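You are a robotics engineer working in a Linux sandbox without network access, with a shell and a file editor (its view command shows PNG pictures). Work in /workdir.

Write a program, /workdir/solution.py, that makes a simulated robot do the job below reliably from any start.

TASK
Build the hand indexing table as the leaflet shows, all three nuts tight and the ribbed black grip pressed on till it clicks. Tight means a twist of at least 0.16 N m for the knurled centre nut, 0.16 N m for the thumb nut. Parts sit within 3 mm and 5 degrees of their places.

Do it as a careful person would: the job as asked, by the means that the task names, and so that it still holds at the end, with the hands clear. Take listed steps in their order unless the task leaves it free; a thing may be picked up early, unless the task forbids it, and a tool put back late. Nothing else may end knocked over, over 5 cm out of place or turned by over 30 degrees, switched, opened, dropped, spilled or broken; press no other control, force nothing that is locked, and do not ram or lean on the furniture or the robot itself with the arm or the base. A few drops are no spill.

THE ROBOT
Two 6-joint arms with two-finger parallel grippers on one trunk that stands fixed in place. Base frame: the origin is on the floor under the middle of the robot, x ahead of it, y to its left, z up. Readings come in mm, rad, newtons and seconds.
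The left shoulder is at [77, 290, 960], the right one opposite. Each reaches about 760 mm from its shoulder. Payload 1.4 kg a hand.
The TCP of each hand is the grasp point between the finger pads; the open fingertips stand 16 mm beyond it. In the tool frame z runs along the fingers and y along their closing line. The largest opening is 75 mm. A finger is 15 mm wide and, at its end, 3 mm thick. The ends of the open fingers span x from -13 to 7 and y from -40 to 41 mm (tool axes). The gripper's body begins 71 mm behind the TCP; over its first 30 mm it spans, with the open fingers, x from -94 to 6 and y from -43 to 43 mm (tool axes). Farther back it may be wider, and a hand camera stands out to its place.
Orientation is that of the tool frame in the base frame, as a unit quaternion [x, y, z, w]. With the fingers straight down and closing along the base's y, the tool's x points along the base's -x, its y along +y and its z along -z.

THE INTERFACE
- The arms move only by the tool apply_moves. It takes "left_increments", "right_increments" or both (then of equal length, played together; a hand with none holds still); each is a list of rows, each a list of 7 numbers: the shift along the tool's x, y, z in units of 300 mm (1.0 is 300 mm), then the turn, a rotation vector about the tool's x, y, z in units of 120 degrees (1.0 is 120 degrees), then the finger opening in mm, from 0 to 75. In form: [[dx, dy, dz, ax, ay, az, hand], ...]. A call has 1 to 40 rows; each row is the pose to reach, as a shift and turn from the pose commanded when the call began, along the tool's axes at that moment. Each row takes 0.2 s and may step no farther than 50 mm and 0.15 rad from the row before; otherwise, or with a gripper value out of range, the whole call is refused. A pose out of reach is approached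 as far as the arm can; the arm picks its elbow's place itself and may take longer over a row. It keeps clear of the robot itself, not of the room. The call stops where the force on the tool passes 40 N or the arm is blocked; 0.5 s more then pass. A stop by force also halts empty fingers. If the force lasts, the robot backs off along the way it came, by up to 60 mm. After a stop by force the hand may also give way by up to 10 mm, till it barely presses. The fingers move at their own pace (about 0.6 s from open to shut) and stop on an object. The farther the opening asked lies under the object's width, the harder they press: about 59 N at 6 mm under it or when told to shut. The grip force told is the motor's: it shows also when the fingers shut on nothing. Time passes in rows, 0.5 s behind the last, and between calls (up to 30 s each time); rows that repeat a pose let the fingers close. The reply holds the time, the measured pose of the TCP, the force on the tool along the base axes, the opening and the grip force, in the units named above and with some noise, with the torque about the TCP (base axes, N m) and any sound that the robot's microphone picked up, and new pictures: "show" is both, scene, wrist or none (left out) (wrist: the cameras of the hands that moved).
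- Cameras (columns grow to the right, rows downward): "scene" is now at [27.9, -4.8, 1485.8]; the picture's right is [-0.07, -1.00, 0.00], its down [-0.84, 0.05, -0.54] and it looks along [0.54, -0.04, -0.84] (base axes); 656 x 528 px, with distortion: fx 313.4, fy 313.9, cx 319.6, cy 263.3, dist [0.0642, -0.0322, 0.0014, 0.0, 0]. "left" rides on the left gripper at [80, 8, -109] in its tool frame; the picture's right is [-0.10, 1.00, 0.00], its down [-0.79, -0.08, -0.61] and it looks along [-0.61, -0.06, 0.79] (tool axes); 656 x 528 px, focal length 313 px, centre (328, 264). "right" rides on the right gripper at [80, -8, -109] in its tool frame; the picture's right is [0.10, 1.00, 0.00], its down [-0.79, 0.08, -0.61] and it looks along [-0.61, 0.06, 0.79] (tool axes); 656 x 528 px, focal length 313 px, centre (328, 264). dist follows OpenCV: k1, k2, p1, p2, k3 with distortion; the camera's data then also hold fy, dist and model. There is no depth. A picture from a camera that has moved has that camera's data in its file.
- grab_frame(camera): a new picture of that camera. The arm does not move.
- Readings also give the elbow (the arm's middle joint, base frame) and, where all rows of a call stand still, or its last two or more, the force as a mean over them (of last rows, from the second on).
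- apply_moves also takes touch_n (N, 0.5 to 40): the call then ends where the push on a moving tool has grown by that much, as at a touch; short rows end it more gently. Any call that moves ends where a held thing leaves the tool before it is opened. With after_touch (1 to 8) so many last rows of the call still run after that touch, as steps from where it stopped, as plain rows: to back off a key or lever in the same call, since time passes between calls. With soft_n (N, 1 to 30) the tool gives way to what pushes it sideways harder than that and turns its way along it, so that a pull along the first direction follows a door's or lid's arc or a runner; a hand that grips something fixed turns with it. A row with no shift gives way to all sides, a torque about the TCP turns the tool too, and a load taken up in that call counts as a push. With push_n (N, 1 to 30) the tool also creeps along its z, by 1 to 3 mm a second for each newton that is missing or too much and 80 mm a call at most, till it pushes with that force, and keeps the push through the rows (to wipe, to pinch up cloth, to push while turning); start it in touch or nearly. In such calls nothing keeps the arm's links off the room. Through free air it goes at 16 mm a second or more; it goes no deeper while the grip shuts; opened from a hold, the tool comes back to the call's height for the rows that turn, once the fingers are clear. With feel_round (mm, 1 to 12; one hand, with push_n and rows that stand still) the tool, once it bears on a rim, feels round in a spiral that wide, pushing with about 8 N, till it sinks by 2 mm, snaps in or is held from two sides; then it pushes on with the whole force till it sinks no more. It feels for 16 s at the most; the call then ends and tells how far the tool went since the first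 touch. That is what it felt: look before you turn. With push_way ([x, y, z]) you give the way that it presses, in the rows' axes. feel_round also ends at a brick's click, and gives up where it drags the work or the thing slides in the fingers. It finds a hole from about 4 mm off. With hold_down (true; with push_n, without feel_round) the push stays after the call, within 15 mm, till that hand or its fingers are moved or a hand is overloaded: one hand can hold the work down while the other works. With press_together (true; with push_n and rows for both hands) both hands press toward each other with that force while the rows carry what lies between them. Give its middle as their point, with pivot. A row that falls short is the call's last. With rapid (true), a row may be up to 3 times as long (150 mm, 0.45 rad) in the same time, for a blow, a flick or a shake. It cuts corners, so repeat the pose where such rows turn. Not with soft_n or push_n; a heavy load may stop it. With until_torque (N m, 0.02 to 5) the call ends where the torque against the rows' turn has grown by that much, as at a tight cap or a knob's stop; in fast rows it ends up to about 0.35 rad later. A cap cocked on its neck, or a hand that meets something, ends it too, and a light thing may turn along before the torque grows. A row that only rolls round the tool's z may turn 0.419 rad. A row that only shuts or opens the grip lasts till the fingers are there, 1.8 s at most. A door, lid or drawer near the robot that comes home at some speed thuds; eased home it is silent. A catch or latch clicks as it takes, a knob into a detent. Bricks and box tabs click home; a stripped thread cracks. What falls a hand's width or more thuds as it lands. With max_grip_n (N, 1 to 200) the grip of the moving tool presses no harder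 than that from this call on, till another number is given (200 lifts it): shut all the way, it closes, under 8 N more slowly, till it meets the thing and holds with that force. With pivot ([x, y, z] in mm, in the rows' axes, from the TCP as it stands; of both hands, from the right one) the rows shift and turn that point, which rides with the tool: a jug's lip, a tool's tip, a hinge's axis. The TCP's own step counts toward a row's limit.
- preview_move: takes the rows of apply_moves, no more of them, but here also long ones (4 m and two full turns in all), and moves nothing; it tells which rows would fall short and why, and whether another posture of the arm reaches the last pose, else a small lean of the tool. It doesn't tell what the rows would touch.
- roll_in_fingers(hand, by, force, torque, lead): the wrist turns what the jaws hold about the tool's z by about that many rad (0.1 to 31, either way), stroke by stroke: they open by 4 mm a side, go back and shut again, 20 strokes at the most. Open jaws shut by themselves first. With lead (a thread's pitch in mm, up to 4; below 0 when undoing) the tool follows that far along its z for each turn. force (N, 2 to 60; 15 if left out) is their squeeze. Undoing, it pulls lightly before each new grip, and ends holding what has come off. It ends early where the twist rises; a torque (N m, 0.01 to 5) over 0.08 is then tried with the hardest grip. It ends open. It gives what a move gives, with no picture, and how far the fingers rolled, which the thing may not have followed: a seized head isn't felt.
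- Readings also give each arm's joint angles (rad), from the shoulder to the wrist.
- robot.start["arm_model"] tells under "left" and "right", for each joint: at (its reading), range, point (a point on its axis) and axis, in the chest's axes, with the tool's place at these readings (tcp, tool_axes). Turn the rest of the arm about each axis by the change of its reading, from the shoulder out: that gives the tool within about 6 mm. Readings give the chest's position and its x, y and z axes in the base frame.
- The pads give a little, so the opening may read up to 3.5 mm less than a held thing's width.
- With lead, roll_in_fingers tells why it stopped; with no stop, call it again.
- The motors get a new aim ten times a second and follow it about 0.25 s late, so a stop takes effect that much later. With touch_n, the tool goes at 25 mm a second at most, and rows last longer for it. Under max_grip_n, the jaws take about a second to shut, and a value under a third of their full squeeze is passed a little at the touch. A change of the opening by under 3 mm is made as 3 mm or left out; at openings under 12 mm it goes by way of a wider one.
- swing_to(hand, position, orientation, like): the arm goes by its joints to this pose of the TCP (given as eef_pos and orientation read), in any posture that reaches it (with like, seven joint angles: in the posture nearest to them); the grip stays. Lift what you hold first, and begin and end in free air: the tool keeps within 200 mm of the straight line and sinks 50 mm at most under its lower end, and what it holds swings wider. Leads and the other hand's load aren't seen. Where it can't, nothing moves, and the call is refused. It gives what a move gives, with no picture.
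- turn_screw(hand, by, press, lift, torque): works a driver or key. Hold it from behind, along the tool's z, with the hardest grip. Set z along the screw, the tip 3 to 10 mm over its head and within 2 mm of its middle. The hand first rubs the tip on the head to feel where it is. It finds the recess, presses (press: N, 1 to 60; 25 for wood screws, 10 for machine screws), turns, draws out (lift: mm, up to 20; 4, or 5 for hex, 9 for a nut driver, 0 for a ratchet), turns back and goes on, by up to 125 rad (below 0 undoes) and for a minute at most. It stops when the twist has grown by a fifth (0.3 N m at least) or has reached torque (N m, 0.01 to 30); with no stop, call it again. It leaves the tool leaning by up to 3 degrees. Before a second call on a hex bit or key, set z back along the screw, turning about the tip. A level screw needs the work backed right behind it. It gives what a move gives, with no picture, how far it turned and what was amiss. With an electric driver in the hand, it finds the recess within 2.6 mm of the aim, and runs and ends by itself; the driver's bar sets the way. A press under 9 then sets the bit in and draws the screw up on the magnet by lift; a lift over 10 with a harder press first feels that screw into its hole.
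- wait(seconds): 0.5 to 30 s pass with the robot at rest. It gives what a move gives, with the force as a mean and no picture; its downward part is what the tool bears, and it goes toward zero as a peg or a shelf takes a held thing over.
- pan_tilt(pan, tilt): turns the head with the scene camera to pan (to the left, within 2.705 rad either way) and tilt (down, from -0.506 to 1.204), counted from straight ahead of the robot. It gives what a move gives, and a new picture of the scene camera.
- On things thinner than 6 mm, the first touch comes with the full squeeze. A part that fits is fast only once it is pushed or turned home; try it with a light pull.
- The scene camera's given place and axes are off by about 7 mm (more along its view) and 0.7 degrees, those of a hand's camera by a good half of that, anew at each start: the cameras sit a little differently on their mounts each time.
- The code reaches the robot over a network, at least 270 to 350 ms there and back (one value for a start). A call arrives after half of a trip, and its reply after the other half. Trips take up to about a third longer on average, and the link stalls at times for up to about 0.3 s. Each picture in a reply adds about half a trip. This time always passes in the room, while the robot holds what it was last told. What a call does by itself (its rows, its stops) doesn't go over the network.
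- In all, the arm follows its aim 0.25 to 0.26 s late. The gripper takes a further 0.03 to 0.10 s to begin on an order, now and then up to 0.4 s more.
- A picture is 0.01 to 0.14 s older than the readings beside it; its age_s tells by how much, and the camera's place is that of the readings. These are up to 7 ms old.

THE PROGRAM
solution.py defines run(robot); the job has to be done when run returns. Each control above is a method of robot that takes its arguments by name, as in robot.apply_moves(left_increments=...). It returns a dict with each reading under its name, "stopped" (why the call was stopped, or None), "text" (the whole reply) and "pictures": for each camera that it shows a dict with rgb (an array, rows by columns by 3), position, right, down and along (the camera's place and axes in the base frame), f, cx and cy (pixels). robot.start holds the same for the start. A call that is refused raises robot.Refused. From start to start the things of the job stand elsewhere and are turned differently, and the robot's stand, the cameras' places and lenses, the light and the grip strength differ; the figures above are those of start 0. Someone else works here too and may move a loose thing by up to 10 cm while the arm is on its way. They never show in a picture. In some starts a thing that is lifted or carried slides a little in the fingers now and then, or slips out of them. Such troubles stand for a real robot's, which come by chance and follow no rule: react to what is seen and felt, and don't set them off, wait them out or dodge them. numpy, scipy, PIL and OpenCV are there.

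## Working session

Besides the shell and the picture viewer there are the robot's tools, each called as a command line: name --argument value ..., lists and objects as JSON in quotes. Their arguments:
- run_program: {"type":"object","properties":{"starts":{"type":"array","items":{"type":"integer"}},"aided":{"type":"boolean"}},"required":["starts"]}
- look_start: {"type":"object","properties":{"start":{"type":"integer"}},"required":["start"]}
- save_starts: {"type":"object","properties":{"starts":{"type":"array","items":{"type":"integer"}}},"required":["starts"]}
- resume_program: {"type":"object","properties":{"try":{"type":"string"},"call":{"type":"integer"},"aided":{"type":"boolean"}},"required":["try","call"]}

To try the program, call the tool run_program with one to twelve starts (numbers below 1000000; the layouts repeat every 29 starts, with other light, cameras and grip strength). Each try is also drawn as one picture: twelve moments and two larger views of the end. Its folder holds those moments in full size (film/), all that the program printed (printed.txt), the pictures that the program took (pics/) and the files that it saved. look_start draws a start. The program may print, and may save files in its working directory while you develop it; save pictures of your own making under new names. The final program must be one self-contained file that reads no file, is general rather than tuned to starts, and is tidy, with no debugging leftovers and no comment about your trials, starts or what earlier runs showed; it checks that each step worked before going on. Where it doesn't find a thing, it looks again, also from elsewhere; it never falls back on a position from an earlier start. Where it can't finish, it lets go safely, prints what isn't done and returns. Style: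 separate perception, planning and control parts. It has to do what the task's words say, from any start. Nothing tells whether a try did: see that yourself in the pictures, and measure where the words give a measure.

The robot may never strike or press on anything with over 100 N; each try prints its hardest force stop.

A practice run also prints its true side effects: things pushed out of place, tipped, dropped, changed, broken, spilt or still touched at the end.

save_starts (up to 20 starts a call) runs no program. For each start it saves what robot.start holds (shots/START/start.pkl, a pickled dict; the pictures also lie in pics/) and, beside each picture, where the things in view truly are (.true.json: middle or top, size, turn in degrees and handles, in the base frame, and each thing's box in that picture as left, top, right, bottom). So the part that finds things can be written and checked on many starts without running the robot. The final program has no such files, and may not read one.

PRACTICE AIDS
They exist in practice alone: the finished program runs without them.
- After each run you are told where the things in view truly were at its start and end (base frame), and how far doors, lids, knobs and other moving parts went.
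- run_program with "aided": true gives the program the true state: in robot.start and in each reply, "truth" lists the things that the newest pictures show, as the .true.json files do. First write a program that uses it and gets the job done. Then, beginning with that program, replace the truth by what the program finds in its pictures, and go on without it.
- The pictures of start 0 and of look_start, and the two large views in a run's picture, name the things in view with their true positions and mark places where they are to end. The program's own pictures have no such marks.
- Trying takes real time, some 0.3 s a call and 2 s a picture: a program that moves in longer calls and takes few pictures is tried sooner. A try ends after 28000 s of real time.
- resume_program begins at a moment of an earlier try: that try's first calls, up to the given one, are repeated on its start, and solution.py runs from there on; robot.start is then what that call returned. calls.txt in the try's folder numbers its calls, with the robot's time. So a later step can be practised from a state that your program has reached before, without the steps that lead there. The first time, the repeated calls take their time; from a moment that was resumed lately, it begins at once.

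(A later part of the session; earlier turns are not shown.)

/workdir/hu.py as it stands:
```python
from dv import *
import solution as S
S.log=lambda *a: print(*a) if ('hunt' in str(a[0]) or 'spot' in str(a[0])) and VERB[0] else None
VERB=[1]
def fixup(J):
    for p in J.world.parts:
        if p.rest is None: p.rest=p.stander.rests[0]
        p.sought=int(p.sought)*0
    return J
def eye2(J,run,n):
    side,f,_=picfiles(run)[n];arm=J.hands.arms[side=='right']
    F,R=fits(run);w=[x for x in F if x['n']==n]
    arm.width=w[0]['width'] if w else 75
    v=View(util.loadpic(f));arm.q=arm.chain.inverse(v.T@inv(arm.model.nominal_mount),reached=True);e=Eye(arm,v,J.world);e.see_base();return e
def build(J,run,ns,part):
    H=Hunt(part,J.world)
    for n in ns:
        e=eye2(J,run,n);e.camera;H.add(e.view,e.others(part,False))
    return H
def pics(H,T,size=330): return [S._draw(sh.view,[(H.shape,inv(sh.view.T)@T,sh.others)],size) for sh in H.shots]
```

```bash
cd /workdir && ls && wc -l src/*.py && cat mk.sh final.sh tr.sh lg.sh && cat x_drop.py
```

```text
__pycache__
a.txt
b.txt
base.pkl
base2.pkl
built.py
cal1.py
cal2.py
cal3.py
cal4.py
cal5.py
cal6.py
cal7.py
cal8.py
crop.py
dbg.py
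dev.py
dv.py
e1.py
e2.py
ed.py
exp1.py
explib.py
final.sh
fitdev.py
fr.py
hand.pkl
hu.py
kin.py
lay29.pkl
layouts.pkl
leaf29.pkl
lf.py
lg.sh
like.pkl
lw.py
m.png
m1.png
m2.png
m3.png
mk.sh
mklay.py
mo.py
o0042_base.jpg
o0044_base.jpg
o0046_base.jpg
o0051_base.jpg
o0054_base.jpg
o0060_base.jpg
o0061_base.jpg
o0067_base.jpg
o0068_base.jpg
o0069_base.jpg
o0071_base.jpg
o0072_base.jpg
o0073_base.jpg
o0074_base.jpg
o0081_base.jpg
o0083_base.jpg
o0084_base.jpg
o0085_base.jpg
o0088_base.jpg
o0092_base.jpg
o0093_base.jpg
o0095_base.jpg
o0096_base.jpg
o0097_base.jpg
o0098_base.jpg
o0099_base.jpg
o0106_base.jpg
o0108_base.jpg
o0110_base.jpg
o0111_base.jpg
o0112_base.jpg
o0113_base.jpg
o0116_base.jpg
o0118_base.jpg
o0119_base.jpg
o0120_base.jpg
o0123_base.jpg
o0126_base.jpg
o0128_base.jpg
o0129_base.jpg
o0130_base.jpg
o0132_base.jpg
o0133_base.jpg
o0134_base.jpg
o0136_base.jpg
o0137_base.jpg
o0139_base.jpg
o0140_base.jpg
o0141_base.jpg
o0142_base.jpg
o0143_base.jpg
o0144_base.jpg
o0146_base.jpg
o0150_base.jpg
o0155_base.jpg
o0157_base.jpg
o0159_base.jpg
o0165_base.jpg
o0167_base.jpg
o0168_base.jpg
o0173_base.jpg
o0176_base.jpg
o0177_base.jpg
o0178_base.jpg
o0180_base.jpg
o0181_base.jpg
o0183_base.jpg
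o0184_base.jpg
o0185_base.jpg
o0186_base.jpg
o0187_base.jpg
o0188_base.jpg
o0189_base.jpg
o0191_base.jpg
o0192_base.jpg
o0192_part.jpg
o0195_base.jpg
o0196_base.jpg
o0197_base.jpg
o0199_base.jpg
o0200_base.jpg
o0204_base.jpg
o0205_base.jpg
o0206_base.jpg
o0207_base.jpg
o0209_base.jpg
o0210_base.jpg
o0213_base.jpg
o0214_base.jpg
o0215_base.jpg
o0216_base.jpg
o0218_base.jpg
o0219_base.jpg
o0220_base.jpg
o0221_base.jpg
o0223_base.jpg
o0225_base.jpg
o0230_base.jpg
o0231_base.jpg
o0232_base.jpg
o0233_base.jpg
o0237_base.jpg
o0238_base.jpg
o0239_base.jpg
o0244_base.jpg
o0245_base.jpg
o0246_base.jpg
o0247_base.jpg
o0248_base.jpg
o0249_base.jpg
o0250_base.jpg
o0252_base.jpg
o0254_base.jpg
o0256_base.jpg
o0257_base.jpg
o0258_base.jpg
o0259_base.jpg
o0267_base.jpg
o0270_base.jpg
o0271_base.jpg
o0272_base.jpg
o0273_base.jpg
o0274_base.jpg
o0276_base.jpg
o0279_base.jpg
o0282_base.jpg
o0283_base.jpg
o0284_base.jpg
o0287_base.jpg
o0288_base.jpg
o0292_base.jpg
o0295_base.jpg
o0301_base.jpg
o0302_base.jpg
o0304_base.jpg
o0305_base.jpg
o0306_base.jpg
o0307_base.jpg
o0308_base.jpg
o0311_base.jpg
o0313_base.jpg
o0315_base.jpg
o0316_base.jpg
o0317_base.jpg
o0320_base.jpg
o0321_base.jpg
o0323_base.jpg
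o0324_base.jpg
o0328_base.jpg
o0329_base.jpg
o0330_base.jpg
o0331_base.jpg
o0339_base.jpg
o0340_base.jpg
o0342_base.jpg
o0343_base.jpg
o0345_base.jpg
o0346_base.jpg
o0348_base.jpg
o0350_base.jpg
o0352_base.jpg
o0353_base.jpg
o0356_base.jpg
o0361_base.jpg
o0364_base.jpg
o0366_base.jpg
o0369_base.jpg
o0372_base.jpg
o0373_base.jpg
o0374_base.jpg
o0376_base.jpg
o0380_base.jpg
o0382_base.jpg
o0383_base.jpg
o0384_base.jpg
o0385_base.jpg
o0386_base.jpg
o0388_base.jpg
o0389_base.jpg
o0390_base.jpg
o0392_base.jpg
o0396_base.jpg
o0397_base.jpg
o0401_base.jpg
o0402_base.jpg
o0404_base.jpg
o0405_base.jpg
o0407_base.jpg
o0408_base.jpg
o0411_base.jpg
o0414_base.jpg
o0416_base.jpg
o0418_base.jpg
o0420_base.jpg
o0427_base.jpg
o0428_base.jpg
o0429_base.jpg
o0430_base.jpg
o0430_part.jpg
o0431_base.jpg
o0432_base.jpg
o0436_base.jpg
o0438_base.jpg
o0440_base.jpg
o0444_base.jpg
o0448_base.jpg
o0451_base.jpg
o0452_base.jpg
o0453_base.jpg
o0455_base.jpg
o0456_base.jpg
o0459_base.jpg
o0460_base.jpg
o0463_base.jpg
o0468_base.jpg
o0473_base.jpg
o0474_base.jpg
o0477_base.jpg
o0478_base.jpg
o0482_base.jpg
o0483_base.jpg
o0484_base.jpg
o0485_base.jpg
o0494_base.jpg
o0495_base.jpg
o0496_base.jpg
o0498_base.jpg
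o0499_base.jpg
o0505_base.jpg
o0507_base.jpg
o0508_base.jpg
o0509_base.jpg
o0511_base.jpg
o0519_base.jpg
o0522_base.jpg
o0522_turn.jpg
o0523_base.jpg
o0526_base.jpg
o0527_base.jpg
o0531_base.jpg
o0532_base.jpg
o0534_base.jpg
o0535_base.jpg
o0544_base.jpg
o0546_base.jpg
o0547_base.jpg
o0550_base.jpg
o0552_base.jpg
o0553_base.jpg
o0559_base.jpg
o0560_base.jpg
o0568_base.jpg
o0575_base.jpg
o0576_base.jpg
o0577_base.jpg
o0582_base.jpg
o0583_base.jpg
o0591_base.jpg
o0593_base.jpg
o0596_base.jpg
o0601_base.jpg
o0606_base.jpg
o0612_base.jpg
o0614_base.jpg
o0617_base.jpg
o0620_base.jpg
o0638_base.jpg
o0639_base.jpg
o0645_base.jpg
o0676_base.jpg
o0682_base.jpg
o0703_base.jpg
o0715_base.jpg
o0726_base.jpg
o0755_base.jpg
o0799_base.jpg
o0821_base.jpg
o0823_base.jpg
o0893_base.jpg
o0930_base.jpg
pics
pv.py
runs
seats.pkl
shots
shp.py
shp2.py
shp3.py
sim.py
solution.py
src
src_bak_0830
src_bak_0940
src_bak_1245
src_bak_1420
src_bak_1600
src_old
start0
t1.py
t10.py
t11.py
t12.py
t13.py
t14.py
t15.py
t16.py
t17.py
t18.py
t19.py
t2.py
t20.py
t21.py
t22.py
t23.py
t24.py
t25.py
t26.py
t27.py
t28.py
t3.py
t30.py
t31.py
t32.py
t33.py
t34.py
t35.out
t35.py
t36.py
t37.py
t4.py
t5.py
t6.py
t7.py
t8.py
t9.py
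tr.sh
unused.py
util.py
v.py
x1.py
x2.py
x3.py
x4.py
x5.py
x6.py
x7.py
x8.py
x9.py
x_drop.py
x_lay.py
zo.py
   204 src/a_geometry.py
   156 src/b_models.py
   292 src/c_vision.py
   130 src/d_parts.py
   130 src/e_arm_model.py
   338 src/f_world.py
   141 src/fx_hunt.py
   434 src/g_planning.py
   178 src/h_control.py
   371 src/i_skills.py
   302 src/j_job.py
  2676 total
#!/bin/bash
# mk.sh [try snapshot]
cd /workdir; cat src/*.py dbg.py $X > solution.py
if [ -n "$1" ]; then echo "RESUME='/workdir/runs/$1/snap$2.pkl'" >> solution.py; else echo "RESUME=None" >> solution.py; fi
python3 -m py_compile solution.py && echo built
#!/bin/bash
# the program without development lines
cd /workdir; cat src/*.py | grep -v '^\s*log(\|^\s*snapshot(' > solution.py; python3 -m py_compile solution.py && echo clean built; awk 'length>120' solution.py | wc -l
#!/bin/bash
# tr.sh prefix : troubles of the tries
for r in runs/$1*; do [ -f $r/log.txt ] && awk -v r=$r '/==/{last=$0} /TROUBLE|MISS|Traceback|Error/{print substr(r,6), substr(last,1,42), "|", substr($0,1,120)}' $r/log.txt | uniq; done
#!/bin/bash
# lg.sh try from to [all]
awk -v a=${2:-0} -v b=${3:-9999} '{n=substr($1,2)+0; if(n>=a&&n<=b)print}' runs/$1/log.txt | if [ -z "$4" ]; then grep -v "see_.* ok\|snapshot\|see_neigh\|settle"; else cat; fi | cut -c1-190

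# dev: lets parts go at random, to practise finding them again
_ODDS={'thrust bearing':.2,'worm wheel':.15,'half shell':.22,'worm shaft':.35,'saddle clamp':.22,'thumb nut':.25,'hand grip':.45,'face plate':.25,'centre nut':.4}
_present=Hands.present;_asked=set();_R=[];_T0=_tm.time()
def _rng(self):
    if not _R: _R.append(np.random.default_rng(int(abs(sum(self.arms[0].robot.start['left_eef_pos']))*10)+int(self.arms[0].robot.start['pictures']['scene']['rgb'].sum())))
    return _R[0]
def _p(self,plan):
    arm,part,rng=plan.arm,plan.part,_rng(self)
    if part not in _asked:
        _asked.add(part)
        if rng.random()<_ODDS[part.kind.name]:
            pl=self.planner(arm);wide=min(75,arm.width+16)
            if rng.random()<0.45:
                for _ in range(30):
                    T=shifted(arm.T,rng.uniform(0,25)*Z)@pose(R=rot(unit(rng.standard_normal(3)*[.6,1,.3])*rng.uniform(10,55)*DEG))
                    if np.isfinite(pl.strain(T)) and pl.clearance(T,wide,arm.load.body)>3: arm.line(T);break
                log('DROP at lift',part.kind.name,'tilt %.0f'%(np.arccos((arm.T@arm.load.T)[2,:3]@arm.load.lay[2])/DEG))
                arm.fingers(wide);arm.exit=Stance(shifted(arm.T,45*Z),Z,0);raise Stopped('let go on purpose')
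            play=arm.play
            def cut(path,opening=None,**k):
                del arm.play
                n=int(rng.integers(2,max(3,min(len(path)-2,14))));path=path[:n+3];log('DROP in travel',part.kind.name,'row',n,'at',(arm.model.tool(path[min(n+1,len(path)-1)])@arm.load.T)[:3,3].round(0))
                play(path,np.where(np.arange(len(path))<n,0,wide));raise Stopped('let go on purpose')
            arm.play=cut
            try: return _present(self,plan)
            finally: arm.__dict__.pop('play',None)
    return _present(self,plan)
Hands.present=_p
_square=Job.square_plate;_tight=Hands.tighten
def _sq(self):
    if 'a' not in _asked:
        _asked.add('a')
        if _rng(self.hands).random()<.35: log('SKEW before nut');self.hands.rotate(self.world.parts_of(PLATE)[0],_rng(self.hands).uniform(-.6,.6))
    return _square(self)
Job.square_plate=_sq
def _ti(self,part):
    if part.kind is CENTRE_NUT and 'b' not in _asked:
        _asked.add('b')
        if _rng(self).random()<.35: log('SKEW under nut');self.rotate(self.world.parts_of(PLATE)[0],_rng(self).uniform(-.6,.6))
    return _tight(self,part)
Hands.tighten=_ti
_find=Job.find
def _fi(self,part):
    snapshot(self,'find')
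    if _tm.time()-_T0>4300: raise RuntimeError('out of practice time')
    return _find(self,part)
Job.find=_fi
```

```bash
cd /workdir && cat src/j_job.py
```

```text
# ======================================================================================
# The job: the leaflet's steps in their order, each taken up again after a trouble
# ======================================================================================

ATTEMPTS = 10  # troubles in one step
MOVES = 30  # things done in one step
SEARCHES = 2  # of the whole bench for one part
SETBACKS = (Trouble, ValueError)  # the latter comes from a fit or a plan that has no numerical solution


class Job:
    def __init__(self, robot):
        self.robot, self.world = robot, World()
        self.hands = Hands(robot, self.world)

    def overview(self, pan=0.05, tilt=1.0):
        view = View(self.robot.pan_tilt(pan=pan, tilt=tilt)["pictures"]["scene"])
        return view, [body for arm in self.hands.arms for body in arm.bodies()]

    def stand_by(self):
        """Takes the hands out of the head's view."""
        for arm in self.hands.arms:
            Eye(arm, View(self.robot.start["pictures"][arm.side]), self.world).see_hand()
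            with suppress(Stopped):
                arm.glide([arm.model.joints(self.hands.park_pose(arm))], 75)

    def get_ready(self):
        """Surveys the bench with the head, and finds out where the hands truly are."""
        self.hands.park()
        for pan, tilt in ((0.05, 1.0), (0.25, 0.9), (-0.2, 0.9), (0.05, 0.75)):
            view, hands = self.overview(pan, tilt)
            if self.world.find_fixtures(view, hands):
                break
        else:
            raise Trouble("the table's base and the leaflet aren't to be seen")
        self.world.survey(view, hands)
        for arm in self.hands.arms:
            self.calibrate(arm)
            self.hands.park()

    def calibrate(self, arm):
        """Lets a hand look at the base from several sides."""
        target, good = carry(self.world.base, [-15, 0, 15]), 0
        for yaw, distance in ((0, 270), (0, 230), (60, 230), (25, 210), (-60, 230), (-25, 210), (0, 200), (40, 250)):
            planner = self.hands.planner(arm)
            views = [planner.outlook(target, distance, yaw, lean) for lean in range(5 + 15 * (good % 2), 50, 5)]
            views = [T for T in views if np.isfinite(planner.strain(T)) and planner.clearance(T, 75) > 8]
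            if views and good < 5:
                self.hands.travel(arm, views[0])
                eye = Eye(arm, arm.view(), self.world)
                good += eye.see_base()
                eye.see_hand()
        if good < 3:
            raise Trouble(f"the {arm.side} camera doesn't make out the base")

    def inspect(self):
        """Lets a hand's camera check a part that only the head has seen; tells whether there was one."""
        part = min((part for part in self.world.parts if part.loose and not part.checked),
                   key=lambda part: part.T[1, 3], default=None)
        if part:
            point = part.middle
            eye = self.hands.look_at(point)
            if eye:
                eye.see_around(point, but=part)
            part.checked = True
            if eye and not (eye.see_part(part, 30) or eye.see_part(part, 120)):
                part.lose(None)
        return part is not None

    def leads(self, part):
        """Points near which a lost part may lie: where it was, where the head sees its like, and where it doesn't
        see well."""
        if part.last is not None:
            yield np.r_[carry(part.last, part.kind.shape.middle)[:2], BENCH + 20]
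        for pan in (0.05, -0.3, 0.35):
            self.hands.park()
            view, hands = self.overview(pan)
            hunt = Hunt(part, self.world)
            hunt.add(view, [(shape, inv(view.T) @ T) for shape, T in self.world.bodies(part) + hands])
            yield from hunt.spots(self.world.base[:3, 3], 480)[:2]
        for x, y in ((60, 110), (60, -110), (-110, 0), (-160, 250), (-160, -250), (40, -300), (40, 280)):
            yield self.world.base[:3, 3] + [x, y, 20]

    def finds(self, part, likely):
        """What the hands' cameras find along the leads; each place is searched once."""
        searched = []
        for point in (point for point in self.leads(part) if is_new(point, searched, 30)):
            wide = self.hands.hunt(part, point)
            for spot in (spot for spot in wide.spots(point, 140) if is_new(spot, searched, 20)):
                searched.append(spot)
                yield (self.hands.hunt(part, spot) if is_new(spot, [point], 50) else wide).find(spot, likely)
            searched.append(point)

    def find(self, part):
        """Looks for a part whose place isn't known, first on its seat if it was lost on the way in there."""
        kind, likely = part.kind, [] if part.last is None else [part.last, *self.world.nests(part)]
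        for seat in self.world.open_seats(part) if likely else ():
            if np.linalg.norm(np.cross((seat - part.last)[:3, 3], kind.way)) < 15:
                seat, last = nearest(seat @ kind.alike, part.last), part.last
                likely += [shifted(seat, -kind.way * short) for short in np.arange(0, kind.entry + 8, 5)]
                part.T = part.seat = seat
                if self.sits(None, part, kind.entry if kind.squeeze else 0):
                    return
                part.lose(last)
        best = Find(0.2 if part.sought else 0.3, None)
        for found in self.finds(part, likely):
            best = max(best, found, key=lambda found: found.sureness)
            if best.sureness > 0.45:
                break
        if best.T is None:
            part.sought += 1
            raise Trouble(f"the {kind.name} isn't to be found")
        part.put(best.T, 3 if self.world.touches(part, best.T) else 6)
        log('   FOUND', kind.name, '%.2f' % best.sureness, part.middle.round(0), 'down', part.rest.down, 'perched' if part.perched else '', 'tilt %.0f' % (np.arccos(np.clip(-best.T[2, :3] @ part.rest.down, -1, 1)) / DEG))

    def recover(self):
        """Gets the hands out into free air, and empty."""
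        for arm in self.hands.arms:
            if arm.load:
                place = arm.T @ arm.load.T
                with suppress(Stopped):
                    arm.fingers(0)
                if arm.width < arm.load.width - 6:
                    arm.load.part.lose(place)
                    arm.load = None
            if arm.exit:
                self.hands.back_out(arm)
                arm.trust_readings()
            if arm.load:
                stance = self.hands.strategist.laying(arm)
                if stance is None:
                    raise Trouble("there is no place to lay it down")
                self.hands.lay(arm, stance, doubtful=True)

    def sits(self, arm, part, height=0.0):
        """Whether a part is seen on its seat, or no higher over it than given; an arm that is near looks first."""
        for yaw in (None if arm else 0, 50, -50):
            eye = self.hands.look(arm) if yaw is None else self.hands.look_at(part.seat[:3, 3], yaw)
            short = eye and eye.see_seated(part)
            log('   seat', part.kind.name, short)
            if short is not None and short < height + 2.5:
                return True
        return False

    def check_seat(self, arm, part, height=0.0):
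        if not self.sits(arm, part, height):
            part.lose(part.seat)
            raise Trouble("it isn't seen on its seat")

    def install(self, plan):
        """Takes the held part to its seat and leaves it there."""
        hands, arm, part, kind = self.hands, plan.arm, plan.part, plan.part.kind
        put_on = hands.start_nut if kind.squeeze else hands.press_on if kind is GRIP else hands.feed
        for attempt in range(3):
            if attempt or np.linalg.norm(np.cross((plan.goal - arm.T @ arm.load.T)[:3, 3], kind.way)) > 3:
                hands.back_out(arm)
                plan = hands.present(plan)
            arm.exit = plan.place._replace(T=shifted(plan.goal @ inv(arm.load.T), -kind.way * (kind.entry + 8)))
            try:
                put_on(arm, plan.goal)
                break
            except Miss as miss:
                log('MISS', miss)
                if attempt == 2:
                    raise
        part.T = part.seat = plan.goal
        hands.release(arm, plan.place._replace(back=Z) if kind.squeeze else plan.place)
        self.check_seat(arm, part, kind.entry if kind.squeeze else 0)

    def approach(self, choose):
        """Hovers over parts till the plan that choose() gives suits what the hand's camera sees."""
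        plan = choose()
        for _ in range(5):
            if plan is None:
                raise Trouble("there is no way to take it")
            self.hands.hover(plan)
            before, plan = plan, choose()
            if (type(plan) is type(before) and plan.arm is before.arm and plan.part is before.part
                    and np.all(np.less(apart(before.pick.T, plan.pick.T), (15, 0.3)))):
                return plan
        raise Trouble("it shows differently at each look")

    def move(self, choose):
        """Carries out the plan that choose() gives."""
        plan = self.approach(choose)
        arm, part = plan.arm, plan.part
        log('==', part.kind.name, arm.side, 'DRAG' if isinstance(plan, Drag) else 'final' if plan.final else 'STAGE', 'lean %.0f' % (np.arccos(min(1, -plan.pick.T[2, 2])) / DEG), 't', arm.reply['time'])
        part.mishaps.update({arm.side: 0.4, "drag" if isinstance(plan, Drag) else plan.grasp: 0.6})
        if isinstance(plan, Drag):
            self.hands.drag(plan)
        else:
            self.hands.grasp(plan)
            if plan.final:
                self.install(plan)
                part.fitted = not part.kind.squeeze
            else:
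                self.hands.back_out(arm)
                self.hands.lay(arm, plan.place, doubtful=part.overturned or part.perched)
        part.mishaps.clear()

    def find_strays(self):
        """Looks for a lost part that hasn't been looked for yet; tells whether there was one."""
        for part in self.world.parts:
            if part.kind.seats and part.T is None and not part.sought:
                self.find(part)
                return True
        return False

    def square_plate(self):
        """Turns the face plate square if it isn't, with its nut eased; tells whether that had to be done."""
        (plate,), (nut,) = self.world.parts_of(PLATE), self.world.parts_of(CENTRE_NUT)
        eye = self.hands.look_at(plate.seat[:3, 3])
        angle = eye.see_turn(plate) if eye else 0
        log('   plate turned %.1f' % (angle / DEG))
        if abs(angle) < (3.8 if nut.fitted else 2) * DEG:
            return False
        if nut.fitted:
            nut.fitted = False
            self.hands.rotate(nut, np.pi)
        self.hands.rotate(plate, -angle)
        return True

    def prepare(self):
        """Does one thing that makes the bench ready for building; tells whether there was one to do."""
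        strategist = self.hands.strategist
        if self.inspect() or self.find_strays():
            return True
        for part in self.world.parts:
            if part.kind.seats and part.loose and strategist.hemmed_in(part) and strategist.relocate(part):
                self.move(lambda: strategist.relocate(part))
                return True
        return False

    def advance(self, kind):
        """Does one thing that brings the parts of a kind nearer to being fitted; tells whether there was one to do."""
        strategist = self.hands.strategist
        parts = [part for part in self.world.parts_of(kind) if not part.fitted]
        if not parts:
            return kind in (PLATE, CENTRE_NUT) and self.square_plate()
        started, loose = [part for part in parts if part.seat is not None], [part for part in parts if part.loose]
        if started:
            self.check_seat(self.hands.tighten(started[0]) if kind.squeeze else None, started[0])
            started[0].fitted = True
        elif self.find_strays():
            pass
        elif not loose:
            if parts[0].sought >= SEARCHES:
                raise Trouble("it is gone")
            self.find(parts[0])
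        elif blocking := next(filter(strategist.relocate, strategist.in_the_way(kind)), None):
            self.move(lambda: strategist.relocate(blocking))
        else:
            self.move(lambda: strategist.fetch([part for part in parts if part.loose]))
        return True

    def persist(self, name, action):
        """Repeats an action till it has nothing left to do, and puts things in order after each trouble."""
        troubles, muddled = 0, True
        for _ in range(MOVES):
            try:
                if muddled:
                    self.recover()
                    muddled = False
                if not action():
                    return
                snapshot(self, name)
            except SETBACKS as trouble:
                print(f"{name}: {trouble}")
                log('TROUBLE', trouble)
                troubles, muddled = troubles + 1, True
                if troubles >= ATTEMPTS:
                    break
        raise Trouble(f"{name}: given up")

    def build(self):
        self.stand_by()
        self.persist("looking round", self.get_ready)
        with suppress(Trouble):
            self.persist("making ready", self.prepare)
        for kind in STEPS:
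            self.persist(kind.name, lambda: self.advance(kind))

    def withdraw(self):
        """Leaves nothing in the fingers and takes the hands away from the table."""
        for _ in range(3):
            with suppress(*SETBACKS):
                self.recover()
                self.hands.park()
                return


def run(robot):
    job = Job(robot)
    try:
        job.build()
    except SETBACKS as trouble:
        print(trouble)
    job.withdraw()
    missing = [part.kind.name for part in job.world.parts if part.kind.seats and not part.fitted]
    print("Not fitted: " + ", ".join(missing) if missing else "The table is built.")
```

```bash
cd /workdir && cat src/i_skills.py
```

```text
# ======================================================================================
# Control II: what a hand can do with a part, each thing checked by sight or touch
# ======================================================================================

TIGHT = 0.26  # N m as read at the wrist: the 0.16 that is asked for, the wrist's friction and a margin


class Hands:
    def __init__(self, robot, world):
        self.world, self.arms = world, [Arm(robot, side) for side in ("left", "right")]
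        self.strategist = Strategist(world, self.arms)

    def planner(self, arm, part=None):
        others = [body for other in self.arms if other is not arm for body in other.bodies()]
        return Planner(arm, self.world.bodies(part) + others)

    def look(self, arm):
        eye = Eye(arm, arm.view(), self.world)
        eye.see_base()
        return eye

    def sight(self, arm, goal):
        """Looks at the held part; returns the tool's pose that brings it to goal."""
        if not self.look(arm).see_load():
            raise Trouble("it isn't seen in the fingers")
        return goal @ inv(arm.load.T)

    def travel(self, arm, T, opening=75):
        """Takes a hand through free air; empty fingers that are wider than opening close to that."""
        load = arm.load and arm.load.body
        target, opening = arm.model.joints(T), min(opening, arm.opening)
        width = arm.width if load else opening
        route = np.isfinite(target).all() and self.planner(arm).route(arm.q, target, width, load)
        if not route:
            raise NoWay(f"there is no free way for the {arm.side} arm")
        arm.exit = arm.over = None
        try:
            arm.glide(route, opening)
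            log('  travel', arm.side, len(route), 'off %.1f' % apart(arm.T, T)[0])
            if apart(arm.T, T)[0] > 25:
                raise Stopped(f"the {arm.side} hand is held off its way")
        except Stopped:
            arm.exit = Stance(shifted(arm.T, 45 * Z), Z, opening)
            raise
        if apart(arm.T, T)[0] > 10:
            arm.trust_readings()

    @staticmethod
    def park_pose(arm):
        foot = arm.chain.points[0]
        return pose([foot[0] + 200, 1.45 * foot[1], 1000], np.diag([-1.0, 1, -1]))

    def park(self, but=None):
        for arm in self.arms:
            if arm is not but and apart(arm.T, self.park_pose(arm))[0] > 50:
                self.travel(arm, self.park_pose(arm))

    def look_at(self, point, yaw=0, distance=210):
        """A look at a point with whichever hand gets there best; None if neither does."""
        for arm, T in islice(self.strategist.viewpoints(point, yaw, distance), 3):
            self.park(but=arm)
            with suppress(NoWay):
                self.travel(arm, T)
                if arm.opening < 40:
                    arm.fingers(75)
                return self.look(arm)
        return None

    def hunt(self, part, point):
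        """Takes pictures of a point from three sides, to find a lost part in them."""
        hunt = Hunt(part, self.world)
        for yaw, distance in ((0, 210), (60, 200), (-60, 200), (30, 230), (-30, 230), (0, 270), (45, 280), (-45, 280)):
            eye = len(hunt.shots) < 3 and self.look_at(point, yaw, distance)
            if eye:
                eye.see_around(point)
                hunt.add(eye.view, eye.others(part))
        return hunt

    def stand_off(self, plan, distances, room):
        """The nearest of some poses on the way in to a part at which the hand has room."""
        planner, pick = self.planner(plan.arm), plan.pick
        stops = [T for T in (shifted(pick.T, d * pick.back) for d in distances) if np.isfinite(planner.strain(T))]
        return max(stops, key=lambda T: planner.clearance(T, pick.opening, enough=room),
                   default=shifted(pick.T, distances[0] * pick.back))

    def hover(self, plan):
        """Brings a hand over a part and looks where that and its neighbours truly lie."""
        arm, part = plan.arm, plan.part
        self.park(but=arm)
        self.travel(arm, self.stand_off(plan, (70, 95, 120), 10), plan.pick.opening)
        arm.over, eye = plan.pick.T, self.look(arm)
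        if not (eye.see_part(part, 30) or eye.see_part(part, 140)):
            part.lose(part.T)
            part.mishaps[arm.side] += 0.4
            raise Trouble("it isn't where it was")
        eye.see_around(part.middle, but=part)

    def close_in(self, plan):
        """Takes a last, near look at a part; returns the tool's pose for taking it."""
        arm, part, before = plan.arm, plan.part, plan.part.T
        arm.exit, arm.over = plan.pick._replace(T=arm.T), None
        arm.settle(self.stand_off(plan, (28, 42, 56, 70), AMPLE), plan.pick.opening)
        if not self.look(arm).see_part(part, 12) or np.any(np.greater(apart(before, part.T), (6, 0.25))):
            raise Trouble("it doesn't lie as it did a moment ago")
        return part.T @ inv(before) @ plan.pick.T

    def drag(self, plan):
        """Presses the shut fingertips on a part and draws it over the bench."""
        arm, part, length = plan.arm, plan.part, np.linalg.norm(plan.by)
        target, press = self.close_in(plan), min(3 + part.mishaps.total(), 7)
        arm.line(shifted(target, 4 * Z), 5)
        arm.line(shifted(target, -5 * Z), 2)
        start, before = pose([*target[:2, 3], arm.T[2, 3]], target[:3, :3]), part.T
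        log('   touch', (arm.T - target)[:3, 3].round(1), 'by', plan.by.round(0))
        path = arm.model.joints(np.array([shifted(start, s * plan.by) for s in np.linspace(0, 1, int(length / 3))]))
        try:
            arm.play(arm.lead(path), push=0.5 * (press + part.kind.weight) * unit(plan.by) - press * Z)
            arm.play(np.array([arm.q] * 2))
        finally:
            part.T = shifted(before, (arm.T - start)[:3, 3] * [1, 1, 0])
            part.dragged += length
            arm.exit = plan.leaving._replace(T=shifted(arm.T, 12 * Z + 65 * plan.leaving.back))
        arm.line(shifted(arm.T, 12 * Z), 3)
        self.back_out(arm)
        if part.perched or not self.look(arm).see_part(part, 20 + length):
            part.lose(part.T)
            return
        log('   dragged', (part.T - before)[:3, 3].round(1), 'turned %.0f' % (apart(before, part.T)[1] / DEG))
        part.dragged += apart(before, part.T)[0] - length
        if apart(before, part.T)[0] < 0.3 * length:
            raise Trouble("the fingertips slide over it")

    def grasp(self, plan):
        """Goes down on a part from over it and closes the fingers."""
        arm, part, hold = plan.arm, plan.part, inv(plan.part.T) @ plan.pick.T
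        target, place = self.close_in(plan), part.T
        self.world.lift(part)
        arm.line(target, 6)
        for _ in range(2):
            if apart(arm.T, target)[0] > 1.5:
                arm.line(target)
        at = inv(arm.T) @ place
        arm.fingers(0, max_grip_n=70 if part.kind.weight > 1 else 45)
        if abs(arm.width + 0.5 - plan.grasp.width) > 3:
            raise Trouble(f"the fingers closed to {arm.width} mm instead of {plan.grasp.width}")
        held = from_twist(to_twist(at @ hold) * [1, 0, 1, 0, 1, 0]) @ inv(hold)
        log('   gripped', arm.width, arm.reply[arm.side + '_grasp_force'], 'room %.1f' % plan.pick.room)
        arm.load = Load(part, arm.width, held, held, held, place[:3, :3])
        arm.exit = Stance(shifted(arm.T, 25 * Z), Z, plan.pick.opening)

    def present(self, plan):
        """Brings the held part to just before its seat's entry; returns the plan, amended if the part has slid."""
        arm, kind = plan.arm, plan.part.kind
        entry, planner, settled, led_in = -kind.way * (kind.entry + 4), self.planner(arm), 0, False
        for _ in range(6):
            seated = self.sight(arm, plan.goal)
            slid = np.any(np.greater(apart(seated, plan.place.T), (4, 5 * DEG)))
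            too_far = np.isinf(planner.strain(shifted(seated, entry)))
            if slid and (too_far or planner.clearance(seated, arm.width + 5) < 0):
                plan = self.strategist.amend(plan)
                log('   AMEND', plan is not None)
                if plan is None:
                    raise Trouble("it has slid too far in the fingers")
                seated = plan.place.T
            target = shifted(seated, entry)
            distance, angle = apart(arm.T, target)
            aside = np.linalg.norm(np.cross((target - arm.T)[:3, 3], kind.way))
            if distance > 38 or angle > 8 * DEG or (distance > 10 and not led_in and planner.clearance(
                    shifted(target, (arm.T - target)[:3, 3] / 2), arm.width, arm.load.body, enough=1) < 0):
                self.travel(arm, planner.lead_in(target, arm.width, arm.load.body))
                led_in = True
            elif settled < 2 and (aside > 1.2 or distance > 4):
                arm.settle(target)
                settled += 1
            else:
                return plan
        raise Trouble("it keeps sliding in the fingers")

    def feed(self, arm, goal, tolerance=2.0):
        """Feeds the held part along its way to goal. Where it bears on a rim it is slid towards the middle, where it
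        jams it is wiggled."""
        def offset():
            whole = (goal - arm.T @ arm.load.T)[:3, 3]
            return whole @ way, whole - way * (whole @ way)

        seated, way, force, stuck = goal @ inv(arm.load.T), arm.load.part.kind.way, 0.5, 0
        for _ in range(50):
            before, aside = offset()
            guess = 0.12 * stuck * rot(way * 2.4 * stuck) @ X
            toward = unit(aside + guess)
            if not stuck:
                step = min(14, before + 6)
                arm.line(shifted(seated, way * (step - before)), 2.5)
            elif stuck % 3 == 0 or (stuck == 1 and np.linalg.norm(aside) < 0.6):
                arm.wiggle(shifted(seated, -way * before), way, min(1 + stuck // 4, 4))
            else:
                arm.slide(shifted(seated, guess + 0.8 * toward - way * before), 2 * way + force * toward)
            free = before - offset()[0] > (2.5 if stuck else step - 5) and offset()[0] > tolerance
            if not free:
                seated = self.sight(arm, goal)
                log('   feed', stuck, 'depth %.1f' % offset()[0], 'aside', offset()[1].round(1), 'f %.2f' % force, 'off %.1f' % depth_off(arm.T @ arm.load.T, goal, way, arm.model.camera(arm.q)[:3, 3]))
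                (short, aside), eye = offset(), arm.model.camera(arm.q)[:3, 3]
                if short < 5 and depth_off(arm.T @ arm.load.T, goal, way, eye) < tolerance:
                    return
                if stuck % 3:
                    force = np.clip(force + np.clip(0.15 * ((aside + guess) @ toward + 0.8), -0.4, 0.35), 0.2, 2.5)
            stuck = 0 if free else stuck + 1
            if stuck > 18:
                break
        raise Miss(f"it stays {offset()[0]:.0f} mm short of its seat")

    @staticmethod
    def is_fast(arm, way):
        """Whether the held part withstands a light pull against the way it went on."""
        arm.play(np.array([arm.q] * 2))
        before = arm.T
        arm.line(shifted(before, -8 * way), 2.5)
        given = (before - arm.T)[:3, 3] @ way
        log('   pull', given)
        if given < 4.2:
            arm.line(before, 2.5)
        return given < 4.2

    def press_on(self, arm, goal):
        """Slides the held grip on its shaft and pushes ever harder till it clicks."""
        way = arm.load.part.kind.way
        self.feed(arm, shifted(goal, -7 * way))
        ramp_up_and_down = np.interp(range(12), [-1, 4, 6, 11], [0, 1, 1, 0])[:, None]
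        for force in (4, 18, 24, 30):
            q = arm.model.joints(self.sight(arm, goal))
            with suppress(Stopped):
                arm.play(np.array([q] * 12), push=force * ramp_up_and_down * way, max_grip_n=200)
            if any(sound in str(arm.reply.get("heard")) for sound in ("snap", "click")):
                return
        if not self.is_fast(arm, way):
            raise Miss("it doesn't click on")

    def start_nut(self, arm, goal):
        """Sets the held nut on its stud and gives it a first turn."""
        part = arm.load.part
        self.feed(arm, shifted(goal, (part.kind.entry - 1.5) * Z), 2.5)
        T = shifted(goal @ inv(arm.load.T), (part.kind.entry - 3) * Z)
        tools, first = self.planner(arm, part).stroke(T, goal[:3, 3], arm.width + 6)
        log('   first stroke', len(tools), first)
        arm.play(arm.lead(arm.model.joints(tools[first:])), push=-Z, max_grip_n=part.kind.squeeze)
        arm.exit = arm.exit._replace(T=shifted(arm.T, 15 * Z))
        if not self.is_fast(arm, -Z):
            raise Miss("it doesn't catch its thread")

    @contextmanager
    def straddling(self, part):
        """Keeps open fingers round a part on its stud; gives what Strategist.screwing does."""
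        arm, width, tools = self.strategist.screwing(part) or (None, None, None)
        if arm is None:
            raise Trouble("there is no room to turn it")
        part.mishaps[arm.side] += 1
        middle = tools[len(tools) // 2]
        log('   stroke', arm.side, len(tools))
        self.park(but=arm)
        self.travel(arm, shifted(middle, 40 * Z), width + 10)
        self.look(arm)
        arm.settle(shifted(middle, 22 * Z), width + 10)
        self.look(arm)
        try:
            arm.line(middle, 5)
            yield arm, width, tools
        finally:
            arm.exit = Stance(shifted(arm.T, 35 * Z), Z, width + 10)
        self.back_out(arm)

    def tighten(self, part):
        """Turns a nut down its stud stroke by stroke till it is tight; returns the arm that did it. A nut that may be
        snug is turned in small steps only, since fingers that slip far round it roll off."""
        squeeze, sag, snug = part.kind.squeeze, 0, bool(part.mishaps)
        with self.straddling(part) as (arm, width, tools):
            for _ in range(12 * 48 // len(tools)):
                stroke = arm.model.joints(shifted(tools, sag * Z))
                if snug or self.turn(arm, stroke, width, squeeze) > 0.11:
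                    twist = self.try_twist(arm, stroke[max(0, len(tools) // 2 - 3):], width, squeeze)
                    if twist >= TIGHT:
                        return arm
                    snug = twist > 0.15
                    squeeze += 6 * snug
                log('   height %.1f sag %.1f' % ((arm.T - tools[0])[2, 3], sag))
                sag = np.clip(sag + 0.6 * (tools[0] - arm.T)[2, 3], -2, 5)
            raise Trouble("it doesn't get tight")

    def rotate(self, part, angle):
        """Turns a part on its stud counter-clockwise by an angle, as far as one stroke goes."""
        with self.straddling(part) as (arm, width, tools):
            most = 7.5 * DEG * (len(tools) - 2)
            arc = spin(Z, np.linspace(-0.5, 0.5, 9) * np.clip(angle, -most, most), part.seat[:3, 3])
            self.turn(arm, arm.model.joints(arc @ tools[len(tools) // 2]), width, 60)

    @staticmethod
    def swing_back(arm, stroke):
        """Takes the open fingers back along a stroke to its start."""
        arm.play(arm.lead(stroke[np.abs(stroke - arm.q).sum(1).argmin()::-1]))

    def turn(self, arm, stroke, width, squeeze):
        """Grips a nut at the start of a stroke, turns and opens; returns the twist that was felt at the end."""
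        self.swing_back(arm, stroke)
        try:
            arm.play(arm.lead(np.vstack([stroke[:1], stroke[:1], stroke])), 0, max_grip_n=squeeze)
            twist = arm.twist
        except Stopped:  # the robot takes fingers that slip far round a nut for a lost hold
            twist = np.inf
        log('   turn', twist, 'lag', ((arm.aim - arm.q) / DEG).round(1), 'w', arm.width, arm.reply[arm.side + '_grasp_force'])
        self.let_go(arm, width)
        return twist

    @staticmethod
    def let_go(arm, width):
        """Opens the fingers round a nut, which should still be between them."""
        if abs(arm.width + 0.5 - width) > 3:
            raise Trouble(f"the fingers have come off it and are {arm.width} mm apart")
        arm.play(np.array([arm.q] * 2), width + 10)

    def try_twist(self, arm, stroke, width, squeeze):
        """Turns a nut on in small steps; returns the greatest twist that it withstood."""
        self.swing_back(arm, stroke)
        arm.fingers(0, max_grip_n=squeeze)
        twists = []
        for before, q in zip(stroke, stroke[1:7]):
            with suppress(Stopped):
                arm.play(arm.lead(np.linspace(before, q, 3)[1:]))
                twists.append(arm.twist)
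            if max(twists, default=0) >= TIGHT:
                break
        log('   twists', twists)
        self.let_go(arm, width)
        return max(twists, default=0)

    def release(self, arm, stance):
        """Lets go of the held part and backs out."""
        arm.load = None
        arm.play(np.array([arm.q] * 2))
        arm.exit = stance._replace(T=shifted(arm.T, 70 * stance.back))
        self.back_out(arm)

    @staticmethod
    def back_out(arm):
        """Draws a hand out to free air, with the fingers open unless they hold a part."""
        way_out, arm.exit = arm.exit, None
        if way_out and not arm.load:
            arm.fingers(way_out.opening)
        if way_out:
            path = arm.straight(pose(way_out.T[:3, 3], arm.T[:3, :3]), 5)
            path = path[arm.chain.slack(path) > min(0.01, arm.chain.slack(arm.q) - 0.005)]
            if len(path):
                arm.play(arm.lead(path[np.r_[:min(5, len(path) - 1), 5:len(path) - 1:2, len(path) - 1]]))

    def lay(self, arm, stance, doubtful):
        """Lays the held part on the bench; one that has swung in the fingers swings back as it is set down. If it is
        doubtful how it then lies, it counts as lost."""
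        def droop(T):
            return BENCH - carry(stance.T @ T, part.kind.shape.corners)[:, 2].min()

        part, load = arm.load.part, arm.load
        self.look(arm).see_load()
        self.travel(arm, shifted(stance.T, (28 + max(0, droop(load.T))) * Z))
        self.look(arm).see_load()
        arm.exit = stance._replace(T=arm.T, back=Z)
        held = load.T if droop(load.T) < 6 else load.first
        arm.line(shifted(stance.T, (droop(held) - 2.5) * Z), 4)
        part.put(arm.T @ held, np.inf)
        self.release(arm, stance)
        if doubtful or not self.look(arm).see_part(part, 40):
            part.lose(part.T)
```

```bash
cd /workdir && cat t28.py && export OMP_NUM_THREADS=1 OPENBLAS_NUM_THREADS=1 && rm -f o0*.jpg && X=x_drop.py ./mk.sh && cat dbg.py
```

```text
from hu import *
S.log=lambda *a: print(*a) if not str(a[0]).startswith('see_') else None
def show(plan):
    if plan is None: return print('PLAN none')
    print('PLAN',type(plan).__name__,plan.part.kind.name,plan.arm.side,'lean %.0f'%(np.arccos(-plan.pick.T[2,2])/DEG),'room %.1f'%plan.pick.room,getattr(plan,'final',''),plan.by.round(0) if hasattr(plan,'by') else (plan.goal[:3,3].round(0),plan.goal[2,:3].round(1)))
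for run,sn,name,ns in (('035_start111',200,'worm shaft',[204,242,238]),('035_start100',439,'hand grip',[442,442,442]),('035_start110',134,'half shell',None)):
    J=fixup(snap(run,sn));part=[p for p in J.world.parts if p.kind.name==name and not p.fitted][0]
    if ns:
        J.world.lift(part);it=iter(ns*9);J.hands.look_at=lambda *a:eye2(J,run,next(it));J.find(part)
    t=time.process_time();show(J.hands.strategist.fetch([part]));print('%.0fs'%(time.process_time()-t))
# a robot that does as it is told
class Fake:
    Refused=KeyError
    def __init__(s,J): s.J=J;s.n=0
    def apply_moves(s,**k):
        arm=s.J.hands.arms['right_increments' in k];row=k[arm.side+'_increments'][-1];T=arm.chain.forward(arm.aim)@from_twist(np.array(row[:6])*ROW_UNITS);s.n+='max_grip_n' in k
        return {arm.side+'_orientation':Rotation.from_matrix(T[:3,:3]).as_quat(),arm.side+'_eef_pos':T[:3,3],arm.side+'_gripper_width':row[6] or s.w,'stopped':None,arm.side+'_wrist_torque':[0,0,.3*(s.n>5)],arm.side+'_grasp_force':0}
run='035_start103';J=fixup(snap(run));r=Fake(J);e=eye2(J,run,522)
for a in J.hands.arms: a.robot=r
J.hands.look=lambda arm:e
plate,nut=J.world.parts_of(PLATE)[0],J.world.parts_of(CENTRE_NUT)[0];r.w=33
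print(J.square_plate(),nut.fitted);r.w=31;J.hands.tighten(nut);J.hands.park()
built


# ---------------- development only ----------------
import pickle as _pk, time as _tm, os as _os
np.set_printoptions(suppress=True,precision=2,linewidth=200)
_LOG=open('log.txt','a');_FITS=[];_N=[0];_REP=[]
def log(*a):
    print(f'[{_N[0]}]',*a,file=_LOG,flush=True)
_name={id(BASE):'base',id(LEAFLET):'leaflet'}
KINDS=STEPS+[GEAR,CRADLE,STAND]
for _k in KINDS:
    _name[id(_k.shape)]=_k.name
    if _k.holder: _name[id(_k.nested)]=_k.name+'+'
def _draw(view,items,size=420):
    pts=[view.project(carry(T,visible_edges(view,s,T,o)[:,:3])) for s,T,o in items]
    al=np.vstack(pts)
    if len(al): c=(al.max(0)+al.min(0))/2;r=int(np.ptp(al,axis=0).max()/2+25)
    else: c=view.centre;r=328
    k=size/(2*r);M=np.array([[-k,0,size/2+k*c[0]],[0,-k,size/2+k*c[1]]])
    im=cv2.warpAffine((255*(view.rgb[:,:,::-1]/255)**.8).astype(np.uint8),M,(size,size),flags=cv2.INTER_CUBIC)
    for p,col in zip(pts,[(255,0,255),(255,255,0),(0,0,255),(255,0,0)]*5):
        for q in p@M[:,:2].T+M[:,2]: cv2.circle(im,tuple((q*16).astype(int).tolist()),11,col,-1,cv2.LINE_AA,4)
    return im
_locate=locate;_seen=[]
def locate(view,shape,guess,cov,others=(),reach=12):
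    f=_locate(view,shape,guess,cov,others,reach);_seen.append((f,shape,guess,others));return f
def _wrap_eye(name):
    orig=getattr(Eye,name)
    def w(self,*a,**k):
        _seen.clear();t=_tm.process_time();before=self.camera.copy();r=orig(self,*a,**k)
        if _seen:
            f,sh,g,o=max(_seen,key=lambda e:e[0].support*(e[0].count>30))
            if f.count:
                log(name,self.arm.side,_name.get(id(sh)),'ok' if r is not None and r is not False else 'NO','sup',np.array([e[0].support for e in _seen]),'n',f.count,'d',to_twist(inv(g)@f.T)*[1,1,1,57,57,57],'cam moved',(self.camera-before)[:3,3],'%.1fs'%(_tm.process_time()-t))
                im=_draw(self.view,[(sh,f.T,o)]);cv2.putText(im,f'{_N[0]} {name[4:]} {f.support:.2f}',(3,14),0,.5,(0,0,255),1);cv2.imwrite(f'o{_N[0]:04d}_{name[4:]}.jpg',im)
                _FITS.append(dict(others=[(_name[id(a)],b) for a,b in o if id(a) in _name],n=_N[0],what=name,side=self.arm.side,name=_name.get(id(sh)),T=f.T,support=f.support,cam=self.camera,q=self.q,width=self.arm.width,mount=self.model.mount(),ok=r is not None and r is not False))
        return r
    setattr(Eye,name,w)
for _n in [n for n in dir(Eye) if n.startswith('see_') and n!='see_around']: _wrap_eye(_n)
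class _Spy:
    def __init__(s,r): s.r=r;s.start=r.start;s.Refused=r.Refused
    def __getattr__(s,n):
        f=getattr(s.r,n)
        def w(**k):
            rep=f(**k)
            if n!='preview_move': _N[0]+=1
            _REP.append((n,k,{a:(b if a!='pictures' else {c:{x:y for x,y in p.items() if x!='rgb'} for c,p in b.items()}) for a,b in rep.items()}))
            odd={a:b for a,b in rep.items() if b is not None and not a.startswith(('left_','right_','chest','head','left joints','right joints')) and a not in('text','time','pictures','taken','stops so far') and not a.startswith('stopped in')}
            if odd: log(n,odd)
            return rep
        return w
def snapshot(J,tag,*more):
    r=J.robot
    class P(_pk.Pickler):
        def persistent_id(s,o):
            if o is r: return ('r',0)
            if isinstance(o,Kind): return ('k',o.name)
            if isinstance(o,Rest): return ('s',o.kind.name,o.kind.rests.index(o))
            if isinstance(o,type) and o.__name__ in globals() and o.__module__==Arm.__module__: return ('c',o.__name__)
    P(open(f'snap{_N[0]}.pkl','wb')).dump((J,_N[0],more));log('snapshot',tag)
def restore(path,robot):
    class U(_pk.Unpickler):
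        def persistent_load(s,p):
            if p[0]=='r': return robot
            if p[0]=='c': return globals()[p[1]]
            k=[k for k in KINDS if k.name==p[1]][0];return k if p[0]=='k' else k.rests[p[2]] if p[0]=='s' else None if p[0]=='g' else k.holder.shape
    J,_N[0],more=U(open(path,'rb')).load()
    return (J,*more)
def finish():
    _pk.dump((_FITS,_REP),open('dbg.pkl','wb'))
def state(arm,seated,tag):
    log(tag,'pos',(arm.T-seated)[:3,3],'tilt',rotvec(arm.T[:3,:3]@seated[:3,:3].T)/DEG,'F',arm.reply[arm.side+'_wrist_force'],'w',arm.width)
_settle=Arm.settle
def _s(self,T,opening=None):
    _settle(self,T,opening);q=self.model.joints(T)
    a=self.chain.torques(self.q,self.point,-Z)/STIFFNESS/FRICTION
    log('  settle',self.side[0],'err',(self.T-T)[:3,3].round(1),'extra weight %.2f'%(a@((self.q-q)/FRICTION)/(a@a)),'w',self.width)
Arm.settle=_s

SETBACKS=(Trouble,)
_run=run
def run(robot):
    robot=_Spy(robot)
    try:
        if RESUME:
            J,=restore(RESUME,robot);Job.__init__=lambda self,r:self.__dict__.update(J.__dict__)
        _run(robot)
    except Exception:
        import traceback;print(traceback.format_exc()[-500:]);log(traceback.format_exc()[-700:])
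    finish()
_ready=Job.get_ready
def _r(self):
    if not RESUME: _ready(self);snapshot(self,'ready')
Job.get_ready=_r
_stand=Job.stand_by
Job.stand_by=lambda self: None if RESUME else _stand(self)
```

```bash
cd /workdir && export OMP_NUM_THREADS=1 OPENBLAS_NUM_THREADS=1 && timeout 500 python3 t28.py 2>&1 | tail -40
```

```text
   spot 0.58 [550. -40. 759.]
   hunt [550. -40. 759.] 47 [([313.19, 0.75], [0.53, 0.46, 0.52]), ([176.94, 0.52], [0.35, 0.37, 0.36]), ([165.77, 0.52], [0.37, 0.34, 0.36])]
   FOUND worm shaft 0.75 [547. -58. 765.] down [-0. -0. -1.] perched tilt 76
PLAN Transfer worm shaft left lean 54 room 6.0 True (array([457., 124., 777.]), array([-0.5,  0. ,  0.9]))
0s
   spot 0.97 [ 326. -184.  754.]
   spot 0.62 [ 336. -322.  773.]
   hunt [ 326. -184.  754.] 51 [([597.9, 0.7], [0.7, 0.7, 0.7]), ([317.52, 0.73], [0.73, 0.73, 0.73]), ([280.07, 0.59], [0.59, 0.59, 0.58])]
   FOUND hand grip 0.70 [ 324. -184.  758.] down [0. 1. 0.] perched tilt 1
PLAN Transfer hand grip right lean 39 room 4.9 False (array([372., -60., 761.]), array([ 0. , -0.1,  1. ]))
0s
PLAN Transfer half shell right lean 20 room 4.5 False (array([375.,  70., 753.]), array([-1.,  0.,  0.]))
3s
  travel left 1 off 2.3
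   plate turned 18.7
   stroke left 25
  travel left 1 off 2.0
  settle l err [-0.  0. -0.] extra weight 0.00 w 41.0
   turn 0.0 lag [ 0. -0.  0. -0. -0.  0.] w 33 0
   stroke left 27
  travel left 1 off 1.9
  settle l err [-0.  0. -0.] extra weight 0.00 w 44.5
   turn 0.0 lag [ 0. -0.  0. -0.  0.  0.] w 33 0
True False
   stroke left 25
  travel left 1 off 1.9
  settle l err [-0.  0. -0.] extra weight 0.00 w 41.0
   twists [0.0, 0.0, 0.0, 0.0, 0.0, 0.0]
   height -1.8 sag 0.0
   turn 0.0 lag [ 0. -0.  0. -0. -0.  0.] w 31 0
   height -0.8 sag 1.1
   turn 0.0 lag [ 0. -0.  0. -0. -0.  0.] w 31 0
   height -0.3 sag 1.6
   turn 0.3 lag [ 0. -0.  0. -0. -0.  0.] w 31 0
   twists [0.3]
  travel left 1 off 2.8
```

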